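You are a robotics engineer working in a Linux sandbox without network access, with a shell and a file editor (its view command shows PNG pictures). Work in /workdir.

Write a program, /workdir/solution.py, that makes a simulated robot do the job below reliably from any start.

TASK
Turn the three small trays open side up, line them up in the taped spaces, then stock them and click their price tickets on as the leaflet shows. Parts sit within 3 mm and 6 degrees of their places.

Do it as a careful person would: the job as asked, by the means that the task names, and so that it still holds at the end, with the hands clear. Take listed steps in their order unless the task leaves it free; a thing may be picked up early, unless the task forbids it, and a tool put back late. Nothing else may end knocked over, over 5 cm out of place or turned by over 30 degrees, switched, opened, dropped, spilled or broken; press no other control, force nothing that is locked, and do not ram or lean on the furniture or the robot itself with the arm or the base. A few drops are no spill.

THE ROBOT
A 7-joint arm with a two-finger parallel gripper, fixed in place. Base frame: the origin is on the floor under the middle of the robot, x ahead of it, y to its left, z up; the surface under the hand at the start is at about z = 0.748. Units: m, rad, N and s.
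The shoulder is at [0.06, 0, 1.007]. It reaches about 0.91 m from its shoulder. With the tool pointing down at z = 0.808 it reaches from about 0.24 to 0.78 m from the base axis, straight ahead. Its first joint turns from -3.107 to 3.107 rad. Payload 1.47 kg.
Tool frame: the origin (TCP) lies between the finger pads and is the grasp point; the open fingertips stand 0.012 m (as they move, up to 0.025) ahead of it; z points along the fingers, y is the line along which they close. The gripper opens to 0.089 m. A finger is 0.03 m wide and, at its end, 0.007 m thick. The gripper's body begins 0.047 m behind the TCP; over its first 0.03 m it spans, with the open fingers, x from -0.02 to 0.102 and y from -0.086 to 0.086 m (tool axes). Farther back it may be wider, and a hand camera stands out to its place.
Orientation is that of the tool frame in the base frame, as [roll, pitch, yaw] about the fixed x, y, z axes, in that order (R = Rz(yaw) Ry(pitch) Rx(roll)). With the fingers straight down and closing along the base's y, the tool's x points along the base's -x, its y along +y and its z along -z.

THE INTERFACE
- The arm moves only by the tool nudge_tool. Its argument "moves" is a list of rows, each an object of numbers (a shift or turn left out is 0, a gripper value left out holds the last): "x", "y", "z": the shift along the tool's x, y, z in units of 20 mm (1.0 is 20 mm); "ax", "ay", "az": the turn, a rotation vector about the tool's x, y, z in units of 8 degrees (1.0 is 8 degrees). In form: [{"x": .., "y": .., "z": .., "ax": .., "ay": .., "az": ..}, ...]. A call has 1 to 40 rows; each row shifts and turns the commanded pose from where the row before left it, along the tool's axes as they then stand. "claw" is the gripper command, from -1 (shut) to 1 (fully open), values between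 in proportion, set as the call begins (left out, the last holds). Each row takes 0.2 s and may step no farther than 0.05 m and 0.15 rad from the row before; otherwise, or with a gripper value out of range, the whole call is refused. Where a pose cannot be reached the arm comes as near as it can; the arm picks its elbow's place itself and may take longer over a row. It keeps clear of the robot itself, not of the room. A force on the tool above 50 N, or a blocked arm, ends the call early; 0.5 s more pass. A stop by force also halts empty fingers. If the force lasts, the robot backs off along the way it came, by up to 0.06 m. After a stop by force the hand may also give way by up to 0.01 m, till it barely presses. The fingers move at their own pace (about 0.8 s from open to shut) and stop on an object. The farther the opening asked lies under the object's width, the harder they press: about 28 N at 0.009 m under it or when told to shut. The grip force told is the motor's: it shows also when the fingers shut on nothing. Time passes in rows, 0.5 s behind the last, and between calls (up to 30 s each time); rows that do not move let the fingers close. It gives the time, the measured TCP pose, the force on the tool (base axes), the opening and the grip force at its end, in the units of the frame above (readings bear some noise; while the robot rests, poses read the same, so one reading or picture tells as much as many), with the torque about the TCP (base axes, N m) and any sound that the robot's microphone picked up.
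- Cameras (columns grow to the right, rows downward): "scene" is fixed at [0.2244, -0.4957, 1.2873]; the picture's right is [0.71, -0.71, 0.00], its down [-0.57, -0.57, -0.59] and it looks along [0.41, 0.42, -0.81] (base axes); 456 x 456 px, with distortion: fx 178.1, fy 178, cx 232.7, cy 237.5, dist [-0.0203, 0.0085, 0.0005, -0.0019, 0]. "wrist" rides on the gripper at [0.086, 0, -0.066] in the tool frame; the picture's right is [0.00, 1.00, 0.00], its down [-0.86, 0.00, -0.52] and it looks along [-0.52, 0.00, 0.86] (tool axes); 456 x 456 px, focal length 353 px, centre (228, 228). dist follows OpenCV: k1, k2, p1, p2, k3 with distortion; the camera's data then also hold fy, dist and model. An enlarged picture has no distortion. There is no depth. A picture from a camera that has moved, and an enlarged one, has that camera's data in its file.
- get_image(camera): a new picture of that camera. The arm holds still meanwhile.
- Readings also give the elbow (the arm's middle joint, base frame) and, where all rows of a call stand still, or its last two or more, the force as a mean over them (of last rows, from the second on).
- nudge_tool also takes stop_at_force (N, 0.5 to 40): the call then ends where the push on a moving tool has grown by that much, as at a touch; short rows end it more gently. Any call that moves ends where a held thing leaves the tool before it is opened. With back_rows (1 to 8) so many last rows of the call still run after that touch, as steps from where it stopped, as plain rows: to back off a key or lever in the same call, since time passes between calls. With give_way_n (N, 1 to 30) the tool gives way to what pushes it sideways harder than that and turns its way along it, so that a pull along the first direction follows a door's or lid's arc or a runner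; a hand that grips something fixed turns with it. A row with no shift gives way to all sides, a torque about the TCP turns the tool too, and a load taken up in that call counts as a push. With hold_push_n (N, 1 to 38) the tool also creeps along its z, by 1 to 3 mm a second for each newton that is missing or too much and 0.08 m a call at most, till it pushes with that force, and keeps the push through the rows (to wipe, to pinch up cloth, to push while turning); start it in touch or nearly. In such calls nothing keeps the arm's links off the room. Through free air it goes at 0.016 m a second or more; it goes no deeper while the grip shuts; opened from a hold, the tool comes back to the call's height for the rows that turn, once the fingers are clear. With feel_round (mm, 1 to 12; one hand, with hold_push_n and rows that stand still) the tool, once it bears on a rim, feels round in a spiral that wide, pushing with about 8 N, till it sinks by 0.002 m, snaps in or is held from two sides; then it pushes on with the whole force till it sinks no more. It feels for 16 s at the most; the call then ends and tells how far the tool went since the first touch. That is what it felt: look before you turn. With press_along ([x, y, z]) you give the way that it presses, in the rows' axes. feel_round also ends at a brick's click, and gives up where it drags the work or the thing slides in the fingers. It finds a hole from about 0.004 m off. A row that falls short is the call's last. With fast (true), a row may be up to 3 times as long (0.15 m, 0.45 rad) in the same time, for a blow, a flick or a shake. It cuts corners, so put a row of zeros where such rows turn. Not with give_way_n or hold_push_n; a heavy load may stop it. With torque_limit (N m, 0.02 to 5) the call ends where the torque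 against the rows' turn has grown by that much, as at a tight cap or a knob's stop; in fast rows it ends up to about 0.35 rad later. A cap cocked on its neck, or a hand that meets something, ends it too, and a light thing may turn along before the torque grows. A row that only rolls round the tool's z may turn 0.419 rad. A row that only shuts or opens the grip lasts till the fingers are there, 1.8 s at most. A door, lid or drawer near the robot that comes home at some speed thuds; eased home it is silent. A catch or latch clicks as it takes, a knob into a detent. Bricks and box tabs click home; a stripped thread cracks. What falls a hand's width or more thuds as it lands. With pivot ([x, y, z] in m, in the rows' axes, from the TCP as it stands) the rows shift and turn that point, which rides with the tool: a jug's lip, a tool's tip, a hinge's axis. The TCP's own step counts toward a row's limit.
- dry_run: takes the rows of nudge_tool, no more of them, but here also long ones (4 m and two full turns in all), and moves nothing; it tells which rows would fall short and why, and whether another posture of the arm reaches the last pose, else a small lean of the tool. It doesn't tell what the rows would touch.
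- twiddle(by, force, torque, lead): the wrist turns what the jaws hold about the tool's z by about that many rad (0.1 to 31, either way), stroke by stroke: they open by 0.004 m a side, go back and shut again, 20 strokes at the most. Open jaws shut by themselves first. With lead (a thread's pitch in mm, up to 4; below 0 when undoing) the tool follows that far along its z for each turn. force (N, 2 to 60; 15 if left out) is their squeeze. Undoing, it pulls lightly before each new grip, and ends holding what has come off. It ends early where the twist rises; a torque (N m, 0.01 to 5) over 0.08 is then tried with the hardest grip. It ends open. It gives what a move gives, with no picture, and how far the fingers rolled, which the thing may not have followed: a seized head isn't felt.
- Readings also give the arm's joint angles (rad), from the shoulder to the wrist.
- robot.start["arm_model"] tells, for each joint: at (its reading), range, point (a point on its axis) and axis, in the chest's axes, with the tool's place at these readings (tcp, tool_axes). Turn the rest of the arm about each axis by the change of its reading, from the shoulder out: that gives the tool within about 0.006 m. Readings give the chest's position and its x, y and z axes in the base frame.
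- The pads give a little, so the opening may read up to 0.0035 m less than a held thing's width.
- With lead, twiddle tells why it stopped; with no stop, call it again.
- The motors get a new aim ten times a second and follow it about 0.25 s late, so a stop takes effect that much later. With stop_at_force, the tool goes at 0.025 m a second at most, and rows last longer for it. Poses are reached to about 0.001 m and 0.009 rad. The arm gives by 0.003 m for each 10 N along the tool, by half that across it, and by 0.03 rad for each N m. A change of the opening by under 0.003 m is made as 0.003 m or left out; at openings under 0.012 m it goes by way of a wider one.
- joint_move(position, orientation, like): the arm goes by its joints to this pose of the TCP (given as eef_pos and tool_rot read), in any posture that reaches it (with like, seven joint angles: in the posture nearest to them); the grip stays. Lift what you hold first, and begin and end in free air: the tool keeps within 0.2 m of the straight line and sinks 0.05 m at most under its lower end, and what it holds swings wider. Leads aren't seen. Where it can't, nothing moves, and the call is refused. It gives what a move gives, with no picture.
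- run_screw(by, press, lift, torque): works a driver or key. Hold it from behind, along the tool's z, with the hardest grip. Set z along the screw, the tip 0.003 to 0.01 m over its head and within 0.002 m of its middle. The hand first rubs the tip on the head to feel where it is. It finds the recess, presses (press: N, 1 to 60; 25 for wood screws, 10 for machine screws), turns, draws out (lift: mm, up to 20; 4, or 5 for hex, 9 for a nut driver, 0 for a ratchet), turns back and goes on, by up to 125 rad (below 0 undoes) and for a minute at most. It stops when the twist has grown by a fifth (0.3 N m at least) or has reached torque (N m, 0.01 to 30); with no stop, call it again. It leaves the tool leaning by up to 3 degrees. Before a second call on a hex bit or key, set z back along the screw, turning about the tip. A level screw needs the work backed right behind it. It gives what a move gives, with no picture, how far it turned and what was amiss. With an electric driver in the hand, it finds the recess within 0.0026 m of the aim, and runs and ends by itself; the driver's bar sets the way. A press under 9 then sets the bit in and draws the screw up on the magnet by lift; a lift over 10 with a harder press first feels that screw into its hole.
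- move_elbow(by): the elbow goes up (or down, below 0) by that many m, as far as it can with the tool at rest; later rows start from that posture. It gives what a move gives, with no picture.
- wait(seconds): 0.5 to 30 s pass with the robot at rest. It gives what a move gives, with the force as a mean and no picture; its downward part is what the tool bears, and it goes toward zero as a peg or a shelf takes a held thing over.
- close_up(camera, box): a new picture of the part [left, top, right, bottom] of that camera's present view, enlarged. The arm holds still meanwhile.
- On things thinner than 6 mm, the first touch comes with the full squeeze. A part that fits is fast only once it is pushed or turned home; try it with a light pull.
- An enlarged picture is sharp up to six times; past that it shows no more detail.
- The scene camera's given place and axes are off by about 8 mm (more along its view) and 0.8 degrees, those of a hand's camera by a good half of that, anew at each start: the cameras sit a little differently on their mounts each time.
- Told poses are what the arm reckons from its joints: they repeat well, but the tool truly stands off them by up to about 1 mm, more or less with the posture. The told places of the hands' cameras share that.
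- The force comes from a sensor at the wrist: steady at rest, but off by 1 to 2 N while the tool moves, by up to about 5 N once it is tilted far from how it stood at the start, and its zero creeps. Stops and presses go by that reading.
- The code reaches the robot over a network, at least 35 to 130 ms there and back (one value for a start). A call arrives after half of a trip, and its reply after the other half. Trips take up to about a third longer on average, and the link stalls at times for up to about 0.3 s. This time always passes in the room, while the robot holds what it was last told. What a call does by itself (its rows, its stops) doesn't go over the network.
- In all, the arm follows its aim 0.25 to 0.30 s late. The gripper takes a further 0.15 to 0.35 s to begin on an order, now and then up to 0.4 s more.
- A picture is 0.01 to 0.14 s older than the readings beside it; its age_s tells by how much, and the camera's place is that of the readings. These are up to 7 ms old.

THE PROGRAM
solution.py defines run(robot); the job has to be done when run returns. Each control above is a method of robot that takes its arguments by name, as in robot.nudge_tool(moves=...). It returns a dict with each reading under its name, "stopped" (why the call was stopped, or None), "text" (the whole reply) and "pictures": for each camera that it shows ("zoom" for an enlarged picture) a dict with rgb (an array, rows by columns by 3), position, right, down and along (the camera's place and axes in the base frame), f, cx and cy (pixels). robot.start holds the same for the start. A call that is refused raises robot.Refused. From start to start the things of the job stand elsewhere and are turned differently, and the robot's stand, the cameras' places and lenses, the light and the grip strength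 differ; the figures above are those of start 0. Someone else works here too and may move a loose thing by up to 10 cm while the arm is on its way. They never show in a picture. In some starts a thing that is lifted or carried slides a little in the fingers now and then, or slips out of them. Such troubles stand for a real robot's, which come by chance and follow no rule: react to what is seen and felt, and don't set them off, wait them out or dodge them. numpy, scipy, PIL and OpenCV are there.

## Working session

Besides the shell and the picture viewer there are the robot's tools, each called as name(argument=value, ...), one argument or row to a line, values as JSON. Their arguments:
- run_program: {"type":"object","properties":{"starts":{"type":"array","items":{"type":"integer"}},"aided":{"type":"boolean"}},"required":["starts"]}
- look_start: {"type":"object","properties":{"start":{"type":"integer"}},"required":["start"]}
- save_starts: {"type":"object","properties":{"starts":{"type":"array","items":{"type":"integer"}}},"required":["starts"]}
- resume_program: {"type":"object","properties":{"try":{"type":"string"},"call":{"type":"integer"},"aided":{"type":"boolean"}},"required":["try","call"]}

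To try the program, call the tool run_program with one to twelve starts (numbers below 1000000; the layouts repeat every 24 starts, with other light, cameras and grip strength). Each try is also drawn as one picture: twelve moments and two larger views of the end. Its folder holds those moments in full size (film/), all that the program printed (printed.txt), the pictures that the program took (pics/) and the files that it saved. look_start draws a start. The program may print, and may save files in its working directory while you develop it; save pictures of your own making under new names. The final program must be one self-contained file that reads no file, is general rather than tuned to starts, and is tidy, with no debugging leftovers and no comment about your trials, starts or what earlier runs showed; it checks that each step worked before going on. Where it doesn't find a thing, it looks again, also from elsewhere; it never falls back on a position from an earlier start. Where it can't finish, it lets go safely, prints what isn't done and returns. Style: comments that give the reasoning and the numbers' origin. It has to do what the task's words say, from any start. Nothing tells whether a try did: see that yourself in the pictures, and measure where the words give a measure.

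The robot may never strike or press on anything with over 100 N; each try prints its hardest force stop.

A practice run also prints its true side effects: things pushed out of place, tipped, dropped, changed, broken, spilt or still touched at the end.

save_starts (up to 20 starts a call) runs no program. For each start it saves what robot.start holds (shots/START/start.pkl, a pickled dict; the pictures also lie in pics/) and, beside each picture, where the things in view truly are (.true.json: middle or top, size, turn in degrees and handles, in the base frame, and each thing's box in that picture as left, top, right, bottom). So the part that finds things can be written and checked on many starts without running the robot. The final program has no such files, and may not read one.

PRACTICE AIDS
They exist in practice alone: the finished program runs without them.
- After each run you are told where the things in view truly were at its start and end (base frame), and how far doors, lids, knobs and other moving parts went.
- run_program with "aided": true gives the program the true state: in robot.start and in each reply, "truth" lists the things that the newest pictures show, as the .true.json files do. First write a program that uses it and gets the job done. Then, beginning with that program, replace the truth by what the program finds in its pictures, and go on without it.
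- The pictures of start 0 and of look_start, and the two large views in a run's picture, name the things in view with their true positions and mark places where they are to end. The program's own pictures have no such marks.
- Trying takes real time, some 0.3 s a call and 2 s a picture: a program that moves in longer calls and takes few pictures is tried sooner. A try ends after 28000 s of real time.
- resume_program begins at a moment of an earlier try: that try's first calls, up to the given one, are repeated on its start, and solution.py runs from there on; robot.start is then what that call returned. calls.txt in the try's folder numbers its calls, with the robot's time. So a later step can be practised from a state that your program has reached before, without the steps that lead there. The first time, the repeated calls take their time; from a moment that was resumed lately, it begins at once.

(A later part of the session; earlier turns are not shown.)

```bash
cd /workdir && wc -l src/*.py && cat src/a_head.py && cat src/b_vision.py
```

```text
  217 src/a_head.py
  456 src/b_vision.py
  161 src/c_arm.py
  281 src/d_scene.py
  175 src/f_trays.py
 1290 total
"""Sets up the tray display: turns three trays over into their taped spaces, stocks them with
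cartons and clicks the price tickets on.

Every step looks with the hand camera, acts, and looks again; it is repeated until the picture
shows it done. Units are m, rad and N, in the robot's base frame unless a comment says otherwise.
"""
from dataclasses import dataclass, replace
from functools import cached_property, lru_cache
from itertools import product

import cv2
import numpy as np
from scipy.ndimage import gaussian_filter1d
from scipy.optimize import least_squares
from scipy.spatial.transform import Rotation

DEG = np.pi / 180
X, Y, Z = np.eye(3)

# The plate. Sizes were measured with the hand camera, the places of the parts on the leaflet's
# "from above" panel. The plate's frame lies on its top, in the middle of the middle space, with x
# away from the shopper (the robot) and y to the left.
PLATE_TOP = 0.755                   # first guess only: the height is measured with the tape
PLATE_THICK = 0.015
PLATE_HALF = (0.130, 0.440)
PLATE_MIDDLE = -0.014
TAPE_HALF = (0.086, 0.114)          # to the middle of the 5 mm tape
TAPE_THICK = 0.0007
SPACE_PITCH = 0.238
STUD_X = -0.1243
STUD_HEIGHT = 0.010
BENCH_X, BENCH_Y = (-0.185, 0.50), 0.600            # its left end stands against a wall
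SPACES = {"green": 1, "yellow": 0, "blue": -1}      # from left to right, as on the leaflet
CARTON_PITCH = 0.058

# The parts and the leaflet, measured with the hand camera.
CARTON = {"green": (0.090, 0.042, 0.040), "yellow": (0.095, 0.040, 0.055),
          "blue": (0.100, 0.040, 0.046)}
TRAY_RIM = (0.0821, 0.1124, 0.0378)                 # half width, half length, corner radius
TRAY_BASE = (0.0717, 0.1014, 0.0275)
TRAY_FILLET = 0.0117
TRAY_HEIGHT = 0.0603                # over the handles, on which a tray stands when upside down
HANDLE = 0.014                      # they rise so far above the rim
TRAY_FLOOR = 0.003
TICKET_LENGTH, TICKET_HEIGHT, CARD = 0.070, 0.050, 0.004
FOOT_WIDTH, FOOT_HEIGHT = 0.020, 0.008
# A lying ticket rests on the edge of its foot and the top of its card.
LYING = np.arctan2((FOOT_WIDTH - CARD) / 2, TICKET_HEIGHT - FOOT_HEIGHT)
LEAFLET_HALF, LEAFLET_LENGTH, LEAFLET_LEAN = 0.210, 0.300, 28 * DEG

# The hand camera in the tool frame, and how far it looks back from the tool's z.
CAMERA = np.array([0.086, 0.0, -0.066])
CAMERA_TILT = np.arctan2(0.517, 0.856)
OPEN = 0.0887


class Trouble(Exception):
    """A step didn't go as planned. Whoever catches this backs off, looks again and retries."""


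# ---------------------------------------------------------------------------------- geometry

def turn(vector):
    return cv2.Rodrigues(np.asarray(vector, float))[0]


def pose(place=(0, 0, 0), axes=None):
    """A frame as a 4 x 4 matrix."""
    T = np.eye(4)
    T[:3, 3] = place
    if axes is not None:
        T[:3, :3] = axes
    return T


def flat(x, y, z, yaw=0.0):
    return pose((x, y, z), turn(Z * yaw))


def spun(vector):
    return pose(axes=turn(vector))


def tool_pose(place, y, z):
    return pose(place, np.column_stack([np.cross(y, z), y, z]))


def shifted(T, by):
    return pose(by) @ T


def inverse(T):
    return pose(-T[:3, 3] @ T[:3, :3], T[:3, :3].T)


def apply(T, points):
    return np.asarray(points) @ T[:3, :3].T + T[:3, 3]


def yaw_of(T):
    return np.arctan2(T[1, 0], T[0, 0])


def heading(yaw):
    return np.array([np.cos(yaw), np.sin(yaw), 0.0])


def wrap(angle, period=2 * np.pi):
    return (angle + period / 2) % period - period / 2


def twist(A, B):
    """The turn from A to B as a rotation vector in A's axes."""
    return Rotation.from_matrix(A[:3, :3].T @ B[:3, :3]).as_rotvec()


def apart(A, B):
    return np.linalg.norm(A[:3, 3] - B[:3, 3])


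def between(A, B, count):
    """So many evenly spaced poses from A to B, both included."""
    way, spin = (B - A)[:3, 3], twist(A, B)
    return np.array([pose(A[:3, 3] + part * way, A[:3, :3] @ turn(part * spin))
                     for part in np.linspace(0, 1, count)])


def unit(v):
    return v / (np.linalg.norm(v, axis=-1, keepdims=True) + 1e-12)


class Solid:
    """A set of boxes: their frames and half sizes."""
    SIGNS = np.array(list(product((-1, 1), repeat=3)))

    def __init__(self, frames=(), halves=()):
        self.frames, self.halves = np.reshape(frames, (-1, 4, 4)), np.reshape(halves, (-1, 3))

    @staticmethod
    def of(*spans):
        """From pairs of opposite corners."""
        low, high = np.array(spans, float).transpose(1, 0, 2)
        return Solid([pose(middle) for middle in (low + high) / 2], np.abs(high - low) / 2)

    def __add__(self, other):
        return Solid(np.vstack([self.frames, other.frames]), np.vstack([self.halves, other.halves]))

    def moved(self, poses):
        """A copy at a pose, or one at each of several."""
        poses = np.reshape(poses, (-1, 1, 4, 4))
        return Solid(poses @ self.frames, np.tile(self.halves, (len(poses), 1)))

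    def corners(self):
        return [apply(T, self.SIGNS * half) for T, half in zip(self.frames, self.halves)]

    def local(self, points):
        """The points in each box's frame."""
        return (points - self.frames[:, None, :3, 3]) @ self.frames[:, :3, :3]

    def hides(self, eye, points):
        """Whether a box stands between the eye and each point."""
        start = self.local(eye[None])
        way = self.local(points) - start + 1e-12
        ends = np.array([(side * self.halves[:, None] - start) / way for side in (-1, 1)])
        enter, leave = ends.min(0).max(-1), ends.max(0).min(-1)
        return ((enter < leave) & (enter < 1) & (leave > 0)).any(0)

    def spacing(self, other, limit=0.03):
        """The least gap between the two (below zero where they overlap), up to `limit`. For each
        pair of boxes it is the widest gap along any of their 15 separating axes."""
        outside = np.abs(other.local(self.frames[:, :3, 3])) - other.halves[:, None]
        near = np.linalg.norm(np.maximum(outside, 0), axis=2) - np.linalg.norm(self.halves, axis=1)
        j, i = np.nonzero(near < limit)
        if not len(i):
            return limit
        back = self.frames[i, :3, :3].transpose(0, 2, 1)
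        R, t = back @ other.frames[j, :3, :3], back @ (other.frames[j] - self.frames[i])[:, :3, 3:]
        a, b, size = self.halves[i][:, :, None], other.halves[j][:, None], np.abs(R)
        u, v = [1, 2, 0], [2, 0, 1]
        edges = (np.abs(t[:, v] * R[:, u] - t[:, u] * R[:, v]) - a[:, u] * size[:, v]
                 - a[:, v] * size[:, u] - b[..., u] * size[..., v] - b[..., v] * size[..., u])
        edges = np.where(size < 0.999, edges / np.sqrt(np.maximum(1 - R ** 2, 1e-3)), -1)
        mine = np.abs(t) - a - (size * b).sum(2, keepdims=True)
        theirs = np.abs((t * R).sum(1)) - b[:, 0] - (size * a).sum(1)
        gaps = np.max([edges.max((1, 2)), mine.max((1, 2)), theirs.max(1)], axis=0)
        return min(limit, gaps.min())


def fingertip(gap):
    """How far the fingertips stand ahead of the TCP: they swing on links of 55 mm."""
    return np.sqrt(0.055 ** 2 - (gap / 2 - 0.0089) ** 2) - 0.030


@lru_cache(maxsize=None)
def fingers(gap):
    """Both fingers in the tool frame: thin tip, pad with its backing, link and knuckle."""
    y, z = gap / 2, fingertip(gap)
    knuckle = 0.057 + 0.33 * gap
    parts = [(0.015, y, y + 0.007, z, z - 0.0085), (0.015, y, y + 0.0125, z - 0.0085, z - 0.036),
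             (0.011, y + 0.004, y + 0.023, z - 0.030, z - 0.048),
             (0.015, y + 0.004, y + 0.034, z - 0.048, z - 0.062),
             (0.015, 0.020, knuckle, z - 0.062, -0.095)]
    return Solid.of(*[((-x, side * y0, z0), (x, side * y1, z1))
                      for side in (-1, 1) for x, y0, y1, z0, z1 in parts])


@lru_cache(maxsize=None)
def hand(gap):
    """The fingers, the gripper's nose and body, the plug on its back, the camera and its stalk."""
    return fingers(gap) + Solid.of(((-0.020, -0.035, -0.047), (0.020, 0.035, -0.077)),
                                   ((-0.038, -0.052, -0.077), (0.038, 0.052, -0.150)),
                                   ((-0.043, -0.043, -0.150), (0.043, 0.043, -0.270)),
                                   ((-0.062, -0.022, -0.080), (-0.038, 0.022, -0.135)),
                                   ((0.070, -0.016, -0.054), (0.104, 0.016, -0.095)),
                                   ((0.038, -0.008, -0.080), (0.090, 0.008, -0.140)))


# ------------------------------------------------------------------------------------ seeing

def sample(image, uv):
    """The image's values at pixel places (a pixel's middle is at +0.5); NaN outside."""
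    uv = (uv - 0.5).astype(np.float32)
    return cv2.remap(image, uv[..., 0], uv[..., 1], cv2.INTER_LINEAR, borderValue=(np.nan,) * 3)


def ramp(value, low, high):
    return np.clip((value - low) / (high - low), 0, 1)


def mean_of(values, axis=0):
    """The mean of the values that aren't NaN; 0 where there are none."""
    return np.nansum(values, axis) / np.maximum(np.isfinite(values).sum(axis), 1)


def slope(values, blur=4):
    """The change for each pixel along profiles that are sampled every quarter pixel."""
    return 4 * gaussian_filter1d(values, blur, axis=1, order=1, mode="nearest", truncate=2.5)


def disc(radius):
    return cv2.getStructuringElement(cv2.MORPH_ELLIPSE, (2 * max(round(radius), 1) + 1,) * 2)


class View:
    """A picture of the hand camera. `mount` (shift and turn in the camera's axes) corrects the
    camera's told place, `gain` its colour cast; `screen` is a solid that hides what is behind."""

    def __init__(self, picture, screen, gain, mount):
        self.rgb = (picture["rgb"] * gain).astype(np.float32)
        axes = np.column_stack([picture[k] for k in ("right", "down", "along")])
        self.told = pose(picture["position"], Rotation.from_matrix(axes).as_matrix())
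        self.focal, self.centre = picture["f"], np.array([picture["cx"], picture["cy"]])
        self.screen = screen
        self.remount(mount)

    def remount(self, mount):
        self.frame = self.told @ pose(mount[:3], turn(mount[3:]))
        self.eye = self.frame[:3, 3]

    def project(self, points):
        d = (points - self.eye) @ self.frame[:3, :3]
        return self.centre + self.focal * d[..., :2] / np.maximum(d[..., 2:], 0.005)

    def on_level(self, uv, z):
        way = self.frame[:3, :3] @ np.r_[(uv - self.centre) / self.focal, 1]
        return self.eye + way * (z - self.eye[2]) / min(way[2], -0.01)

    def pixel(self, point):
        """A pixel's size at that point."""
        return max((point - self.eye) @ self.frame[:3, 2], 0.05) / self.focal

    def draw(self, parts, size=None, origin=0, shrink=1):
        """The outline of convex parts (each an array of points), filled."""
        mask = np.zeros(size or self.rgb.shape[:2], np.uint8)
        for points in parts:
            uv = np.clip((self.project(points) - origin) / shrink - 0.5, -2000, 2000)
            cv2.fillConvexPoly(mask, cv2.convexHull(np.int32(np.round(uv * 8))), 1, shift=3)
        return mask

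    @cached_property
    def clear(self):
        """1 where the screen doesn't hide the view; 4 px are added for the blur."""
        return 1 - cv2.dilate(self.draw(self.screen.corners()), disc(4)).astype(np.float32)

    def at(self, image, points):
        """An image's values at a 2D array of points; NaN where they can't be seen."""
        uv = self.project(points)
        return np.where(sample(self.clear, uv) > 0.5, sample(image, uv), np.nan)

    @cached_property
    def masks(self):
        """How surely each pixel belongs to a kind of surface, from 0 to 1. The measures are
        ratios, so shade doesn't matter. The bench reads up to 0.14 as yellow and the plate up
        to 0.17 as blue; the parts read 0.5 or more, and about 0.3 under a lamp's sheen."""
        soft = cv2.GaussianBlur(self.rgb, (0, 0), 0.8)
        (r, g, b), bright = soft.transpose(2, 0, 1), soft.max(2) + 15
        green = ramp((g - np.maximum(r, b)) / bright, 0.06, 0.22)
        yellow = ramp((g - b - np.abs(r - 1.08 * g)) / bright, 0.18, 0.34) * (1 - green)
        blue = ramp((b - g) / bright, 0.19, 0.31) * (b > r)
        pale = ramp(soft.min(2) / bright, 0.72, 0.82)
        return {"green": green, "yellow": yellow, "blue": blue, "pale": pale,
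                "bench": ramp((r - b) / bright, 0.04, 0.20)}

    @cached_property
    def patches(self):
        """The masks of the parts' colours with the print filled in: holes of up to 25 cm2,
        unless the bench shows through them."""
        area = self.pixel(self.on_level(self.centre, PLATE_TOP)) ** 2
        patches = {}
        for colour in SPACES:
            mask = np.uint8(self.masks[colour] > 0.5)
            rings, tree = cv2.findContours(mask, cv2.RETR_CCOMP, cv2.CHAIN_APPROX_SIMPLE)
            holes = [ring for i, ring in enumerate(rings)
                     if tree[0, i, 3] >= 0 and cv2.contourArea(ring) * area < 0.0025]
            filled = cv2.drawContours(np.zeros_like(mask), holes, -1, 1, -1)
            patches[colour] = np.maximum(self.masks[colour], filled * (self.masks["bench"] < 0.9))
        return patches

    def across(self, image, points, along, outward, reach):
        """Profiles of an image across edges, in steps of a quarter pixel, `reach` pixels to both
        sides. Gives the profiles, their pixel places and the edges' normals in the picture."""
        uv = self.project(points)
        normal = unit(self.project(points + 1e-3 * along) - uv)[:, ::-1] * (1, -1)
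        side = ((self.project(points + 1e-3 * outward) - uv) * normal).sum(1)
        normal *= np.where(side < 0, -1, 1)[:, None]
        steps = np.arange(-round(4 * reach), round(4 * reach) + 1) / 4
        places = uv[:, None] + steps[:, None] * normal[:, None]
        values = sample(image, places)
        values[~(sample(self.clear, places) > 0.5)] = np.nan
        return values, places, normal


# A ticket in its body's frame: on the underside of its foot, with z up the card.
TICKET = Solid.of(((-FOOT_WIDTH / 2, -TICKET_LENGTH / 2, 0),
                   (FOOT_WIDTH / 2, TICKET_LENGTH / 2, FOOT_HEIGHT)),
                  ((-CARD / 2, -TICKET_LENGTH / 2, FOOT_HEIGHT),
                   (CARD / 2, TICKET_LENGTH / 2, TICKET_HEIGHT)))
LAID = pose((-TICKET_HEIGHT / 2, 0, FOOT_WIDTH / 2 * np.cos(LYING) + FOOT_HEIGHT * np.sin(LYING)),
            turn(Y * (np.pi / 2 + LYING)))


def tray_hull():
    """Points on an upright tray's outside: rounded rectangles at the rim and round the fillet."""
    rings = [(*TRAY_RIM, TRAY_HEIGHT - HANDLE - down) for down in (0.001, 0.003)]
    for angle in np.linspace(0, np.pi / 2, 4):
        rings.append((*(np.array(TRAY_BASE) - TRAY_FILLET * (1 - np.cos(angle))),
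                      TRAY_FILLET * (1 - np.sin(angle))))
    angles = np.repeat(np.arange(4), 8) * np.pi / 2 + np.tile(np.linspace(0, np.pi / 2, 8), 4)
< truncated lines 356-414 >
...ith their edges' directions
        and outward directions."""
        found = []
        for points in self.parts():
            uv = np.clip(view.project(points), -2000, 2000)
            ring = cv2.convexHull(uv.astype(np.float32), returnPoints=False).ravel()
            ends = np.roll(ring, -1)
            marks = np.r_[0, np.cumsum(np.linalg.norm(uv[ends] - uv[ring], axis=1))]
            edge, part = np.divmod(np.interp(np.arange(1.5, marks[-1], 3), marks,
                                             np.arange(len(marks))), 1)
            start, way = points[ring][np.int32(edge)], (points[ends] - points[ring])[np.int32(edge)]
            at = start + part[:, None] * way
            found.append(np.stack([at, unit(way), unit(at - points.mean(0))], 1))
        at, along, outward = np.vstack(found).transpose(1, 0, 2)
        keep = np.ones(len(at), bool)
        if self.kind == "ticket":       # drop what lies against the ticket's other part
            normal = unit(np.cross(at - view.eye, along))
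            beside = at + 0.0003 * normal * np.sign((normal * outward).sum(1))[:, None]
            keep = ~self.solid.hides(view.eye, beside + 0.5 * (beside - view.eye))
        elif self.kind == "tray":       # the hull leaves the handles out
            x, y, z = np.abs(apply(inverse(self.body), at)).T
            keep = (x > 0.048) | (y < 0.08) | (z < 0.03)
        return at[keep], along[keep], outward[keep]


def edges_of(thing, view, reach, others):
    """Looks for the thing's outline within `reach` of where it is expected. From afar the edge of
    its colour counts; from near, the steepest step in the picture, which blur doesn't shift.
    Gives the points found, their pixel places and normals, and how many were visible, of all."""
    at, along, outward = thing.outline(view)
    if not len(at):
        return at, np.zeros((0, 2)), np.zeros((0, 2)), 0, 0
    span = max(reach / view.pixel(thing.place), 1.5) + 3
    if thing.kind == "tray":
        values, places, normal = view.across(view.rgb.min(2), at, along, outward, span)
        strength = -slope(values) / 6
    elif reach > 0.002:
        values, places, normal = view.across(view.masks[thing.colour], at, along, outward, span)
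        strength = -slope(values) / 0.07
        strength[:, :-8] *= 1 - values[:, 8:]
    else:
        values, places, normal = view.across(view.rgb, at, along, outward, span)
        strength = np.linalg.norm(slope(values), axis=2) / 5
    strength, places = strength[:, 12:-12], places[:, 12:-12]
    visible = np.isfinite(strength).all(1) & ~others.hides(view.eye, at + 0.002 * Z)
    strength = np.nan_to_num(strength)
    best = (strength * (1 - 0.3 * np.linspace(-1, 1, strength.shape[1]) ** 2)).argmax(1)
    rows = np.arange(len(at))
    found = visible & (strength[rows, best] > 1) & (best > 0) & (best < strength.shape[1] - 1)
    return at[found], places[rows, best][found], normal[found], visible.sum(), len(at)


def refine(thing, views, others=Solid(), reaches=(0.008, 0.005, 0.003, 0.0015, 0.001),
           free=(0, 1, 5)):
    """Fits a thing's frame to its outline. `free` picks from shifts (0-2) and turns (3-5) in its
    own axes. Its quality becomes the share of the visible outline that lies on an edge."""
    for reach in reaches:
        seen = [(view, *edges_of(thing, view, reach, others)) for view in views]
        if sum(len(s[1]) for s in seen) < 12:
            return replace(thing, quality=0.0)
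        back = inverse(thing.frame)

        def moved(x):
            step = np.zeros(6)
            step[list(free)] = x
            return thing.frame @ pose(step[:3], turn(step[3:] / 0.04))

        def misses(x):      # in pixels; a weak pull holds what the edges leave free
            T = moved(x) @ back
            return np.concatenate([((view.project(apply(T, at)) - uv) * normal).sum(1)
                                   for view, at, uv, normal, _, _ in seen] + [x / 0.01])

        scale = max(0.4, reach / views[0].pixel(thing.place) / 4)
        fit = least_squares(misses, np.zeros(len(free)), loss="cauchy", f_scale=scale,
                            x_scale=1e-3, ftol=1e-4)
        thing = replace(thing, frame=moved(fit.x))
    close = max(1.0, 0.0007 / views[0].pixel(thing.place))
    visible = max(sum(s[4] for s in seen), 0.5 * max(s[5] for s in seen))
    return replace(thing, quality=float((np.abs(fit.fun[:-len(free)]) < close).sum() / visible))


def match(thing, view, evidence, reach):
    """Tries the thing at every yaw, within `reach` of its place. The score is the evidence inside
    its outline (of a tray, just inside) less that in a 5 mm band around it. Gives the best
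    (score, thing) of each half turn."""
    tray = thing.kind == "tray"
    radius, step = (0.16, 3) if tray else (0.075, 10)
    rise = {"tray": 0.045, "carton": 0.03, "ticket": 0.01}[thing.kind] * Z     # of its outline
    pixel, middle = view.pixel(thing.place + rise), view.project(thing.place + rise)
    shrink = max(1, round(0.002 / pixel))
    band = disc(max(2, 0.005 / pixel / shrink))
    half, slack = (int(length / pixel / shrink) + 2 for length in (radius, reach))
    origin, size = np.round(middle - (half + slack) * shrink), 2 * (half + slack)
    # What is out of sight counts as 0.4: a little against the thing, inside and in the band.
    known = np.float32((evidence - 0.4) * view.clear)
    window = cv2.resize(cv2.warpAffine(known, np.c_[np.eye(2), -origin], (size * shrink,) * 2),
                        (size, size), interpolation=cv2.INTER_AREA)
    best = {}
    for degrees in range(0, 360 if thing.state == "lying" else 180, step):
        parts = replace(thing, frame=flat(*thing.place, degrees * DEG)).parts()
        inside = view.draw(parts, (2 * half,) * 2, origin + slack * shrink, shrink)
        around = cv2.dilate(inside, band) - inside
        if tray:
            inside -= cv2.erode(inside, band)
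        kernel = np.float32(inside / max(inside.sum(), 1) - around / max(around.sum(), 1))
        _, top, _, at = cv2.minMaxLoc(cv2.matchTemplate(window, kernel, cv2.TM_CCORR))
        place = view.on_level(middle + (np.array(at) - slack) * shrink, (thing.place + rise)[2])
        best[degrees] = (top, replace(thing, frame=flat(*(place - rise), degrees * DEG)))
    first = max(best, key=lambda d: best[d][0])
    return [best[d] for d in (first, (first + 180) % 360) if d in best]


def cover(thing, view, others):
    """Of the thing's outline, filled: the share that the picture can show, and the share of that
    which has the thing's colour."""
    inside = view.draw(thing.parts())
    whole = sum(cv2.contourArea(cv2.convexHull(np.float32(view.project(part))))
                for part in [np.vstack(thing.parts())])
    at = thing.outline(view)[0]
    visible = inside * view.clear
    if not len(at) or visible.sum() < 20:
        return 0.0, 0.0
    share = min(1, visible.sum() / (0.9 * whole)) - others.hides(view.eye, at + 0.002 * Z).mean()
    return share, (view.patches[thing.colour] * visible).sum() / visible.sum()


def identify(colour, place, reach, views, evidence, others):
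    """The carton or ticket that best explains a patch of colour in the first view, or None."""
    trials = [trial for kind, state in (("carton", "up"), ("ticket", "lying"), ("ticket", "up"))
              for trial in match(Thing(kind, colour, state, pose(place)), views[0], evidence, reach)]
    top = max(score for score, _ in trials)
    if top < 0.4:
        return None
    fits = [(score, refine(thing, views, others)) for score, thing in trials
            if score > top - 0.2 or thing.kind == "carton"]
    thing = max(fits, key=lambda fit: fit[0] + 2 * fit[1].quality)[1]
    return thing if thing.quality > 0.55 else None


def find_tray(views, place, reach):
    """The tray within `reach` of a place on the plate, either way up, or None. Its outline is
    lighter inside than outside, however shade and glare lie."""
    light = views[0].rgb.min(2)
    contrast = 0.4 + 0.5 * np.tanh((light - cv2.blur(light, (15, 15))) / 10)
    fits = []
    for state in ("down", "up"):
        tray = Thing("tray", "", state, pose(place))
        for within in (reach, 0.015):       # the second time with the right perspective
            tray = match(tray, views[0], contrast, within)[0][1]
        fits.append(refine(tray, views, reaches=(0.005, 0.003, 0.0015, 0.001)))
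    best = max(fits, key=lambda tray: tray.quality)
    return best if best.quality > 0.55 else None


# ------------------------------------------------------------ the plate and the camera's mount

def white_balance(pictures):
    """The gains that make the bright, nearly grey pixels (trays and leaflet) grey."""
    pixels = np.vstack([picture["rgb"].reshape(-1, 3) for picture in pictures]).astype(float)
    white = (pixels.min(1) > 140) & (pixels.max(1) < 240) & (np.ptp(pixels, axis=1) < 45)
    cast = np.median(pixels[white], axis=0) if white.sum() > 500 else np.ones(3)
    return cast[1] / cast


def find_plate(views):
    """The plate's frame to within a centimetre, and a score. The pictures are laid on a 4 mm grid
    and searched for the plate's outline (not brown inside, brown outside) and the tape's lines."""
    cell = 0.004
    x, y = np.meshgrid(np.arange(0.1, 0.8, cell), np.arange(-0.9, 0.9, cell), indexing="ij")
    grid = np.stack([x, y, np.full_like(x, PLATE_TOP)], -1)
    brown, yellow = (np.float32(mean_of([view.at(view.masks[name] - 0.5, grid) for view in views]))
                     for name in ("bench", "yellow"))
    yellow -= cv2.blur(yellow, (7, 7))
    dx, dy = np.meshgrid(np.arange(-60, 61) * cell, np.arange(-130, 131) * cell, indexing="ij")
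    best = (-np.inf, None)
    for yaw in np.arange(-15, 16) * DEG:
        u, v = np.cos(yaw) * dx + np.sin(yaw) * dy, np.cos(yaw) * dy - np.sin(yaw) * dx
        out = np.maximum(np.abs(u - PLATE_MIDDLE) - PLATE_HALF[0], np.abs(v) - PLATE_HALF[1])
        border = np.sign(out) * (np.abs(out) < 0.02)
        v = v - np.clip(np.round(v / SPACE_PITCH), -1, 1) * SPACE_PITCH
        lines = np.abs(np.maximum(np.abs(u) - TAPE_HALF[0], np.abs(v) - TAPE_HALF[1])) < 0.003
        score = 2 * sum(cv2.filter2D(image, -1, np.float32(kernel / np.abs(kernel).sum()),
                                     borderType=cv2.BORDER_CONSTANT)
                        for image, kernel in ((brown, border), (yellow, 1.0 * lines)))
        at = np.unravel_index(score.argmax(), score.shape)
        if score[at] > best[0]:
            best = (score[at], flat(*grid[at], yaw))
    return best


def tape_points():
    """Points on the tape's middle lines, the lines' directions, and whether two lines run there,
    10 mm apart, between two spaces."""
    points = [((side * TAPE_HALF[0], k * SPACE_PITCH + y, TAPE_THICK), Y, False)
              for k in SPACES.values() for side in (-1, 1) for y in np.arange(-0.104, 0.105, 0.008)]
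    points += [((x, side * y, TAPE_THICK), X, double) for side in (-1, 1)
               for y, double in ((SPACE_PITCH + TAPE_HALF[1], False), (SPACE_PITCH / 2, True))
               for x in np.arange(-0.076, 0.077, 0.004)]
    return [np.array(column) for column in zip(*points)]


def calibrate(views, plate):
    """Fits the plate's frame and the camera's mount, which is off by up to 10 mm and a degree, to
    the tape as seen from all sides. Gives both and the median miss in pixels."""
    points, along, double = tape_points()
    tints = [view.rgb[..., :2].min(2) - view.rgb[..., 2] for view in views]
    x = np.r_[np.zeros(6), plate[:3, 3], yaw_of(plate)]

    def placed(x):
        for view in views:
            view.remount(x[:6])
        return flat(*x[6:])

    for reach in (0.015, 0.008, 0.004, 0.003, 0.003):
        plate, seen = placed(x), []
        steps = np.arange(-reach - 0.010, reach + 0.010, 0.00025)
        strips = apply(plate, points[:, None] + steps[:, None] * np.cross(along, Z)[:, None])
        for view, tint in zip(views, tints):
            # A line shows as a rise 2.5 mm (10 steps) before its middle and a fall as far behind.
            uv = view.project(strips)
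            profile = sample(tint, uv)
            change = gaussian_filter1d(np.nan_to_num(profile), 3, axis=1, order=1)
            flanks = np.array([np.roll(change, 10, 1), -np.roll(change, -10, 1)])
            flanks = np.vstack([np.where(double[:, None], np.roll(flanks, k, 2), flanks)
                                for k in (-20, 20)])[..., 40:-40]
            best, rows = flanks.sum(0).argmax(1), np.arange(len(points))
            good = (np.isfinite(profile).all(1) & (flanks[:, rows, best].min(0) > 1.2)
                    & (best > 0) & (best < flanks.shape[2] - 1))
            way = view.project(apply(plate, points + 1e-3 * along)) - view.project(apply(plate, points))
            seen.append((view, points[good], uv[rows, best + 40][good],
                         (unit(way)[:, ::-1] * (1, -1))[good]))
        if sum(len(s[1]) for s in seen) < 150:
            return plate, x[:6], np.inf

        def misses(x):      # the mount is held lightly to its told accuracy
            plate = placed(x)
            return np.concatenate([((view.project(apply(plate, at)) - uv) * normal).sum(1)
                                   for view, at, uv, normal in seen] + [x[:3] / 0.013, x[3:6] / 0.03])

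        rough = reach > 0.005
        fit = least_squares(misses, x, loss="soft_l1" if rough else "cauchy",
                            f_scale=1.0 if rough else 0.4, x_scale=0.01)
        x = fit.x
    return placed(x), x[:6], np.median(np.abs(fit.fun))


def find_leaflet(views, plate):
    """The leaflet's frame (the middle of its lower edge, on the bench), or None. It is where
    pale meets brown along the lower edge and up the first 5 cm of both sides."""
    up = np.array([np.sin(LEAFLET_LEAN), 0, np.cos(LEAFLET_LEAN)])
    lower = np.linspace(-1, 1, 21)[:, None] * (LEAFLET_HALF - 0.01) * Y
    sides = [np.linspace(0.01, 0.05, 5)[:, None] * up + side * LEAFLET_HALF * Y for side in (-1, 1)]
    inside = np.vstack([lower + 0.006 * up, sides[0] + 0.005 * Y, sides[1] - 0.005 * Y])
    outside = np.vstack([lower - 0.005 * X, sides[0] - 0.005 * Y, sides[1] + 0.005 * Y])
    best = np.array([0.30, 0.0, 0.0])
    for steps, counts in (((0.008, 0.010, 3 * DEG), (14, 22, 5)), ((0.002, 0.002, DEG), (4, 10, 3))):
        trials = best + np.array(list(product(*[np.arange(-n, n + 1) for n in counts]))) * steps
        frames = plate @ np.array([flat(x, y, -PLATE_THICK, yaw) for x, y, yaw in trials])
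        scores = 0
        for points, name in ((inside, "pale"), (outside, "bench")):
            places = points @ frames[:, :3, :3].transpose(0, 2, 1) + frames[:, None, :3, 3]
            values = mean_of([view.at(view.masks[name], places) for view in views])
            scores = scores + values.mean(1) / 2
        best = trials[scores.argmax()]
    return frames[scores.argmax()] if scores.max() > 0.6 else None
```

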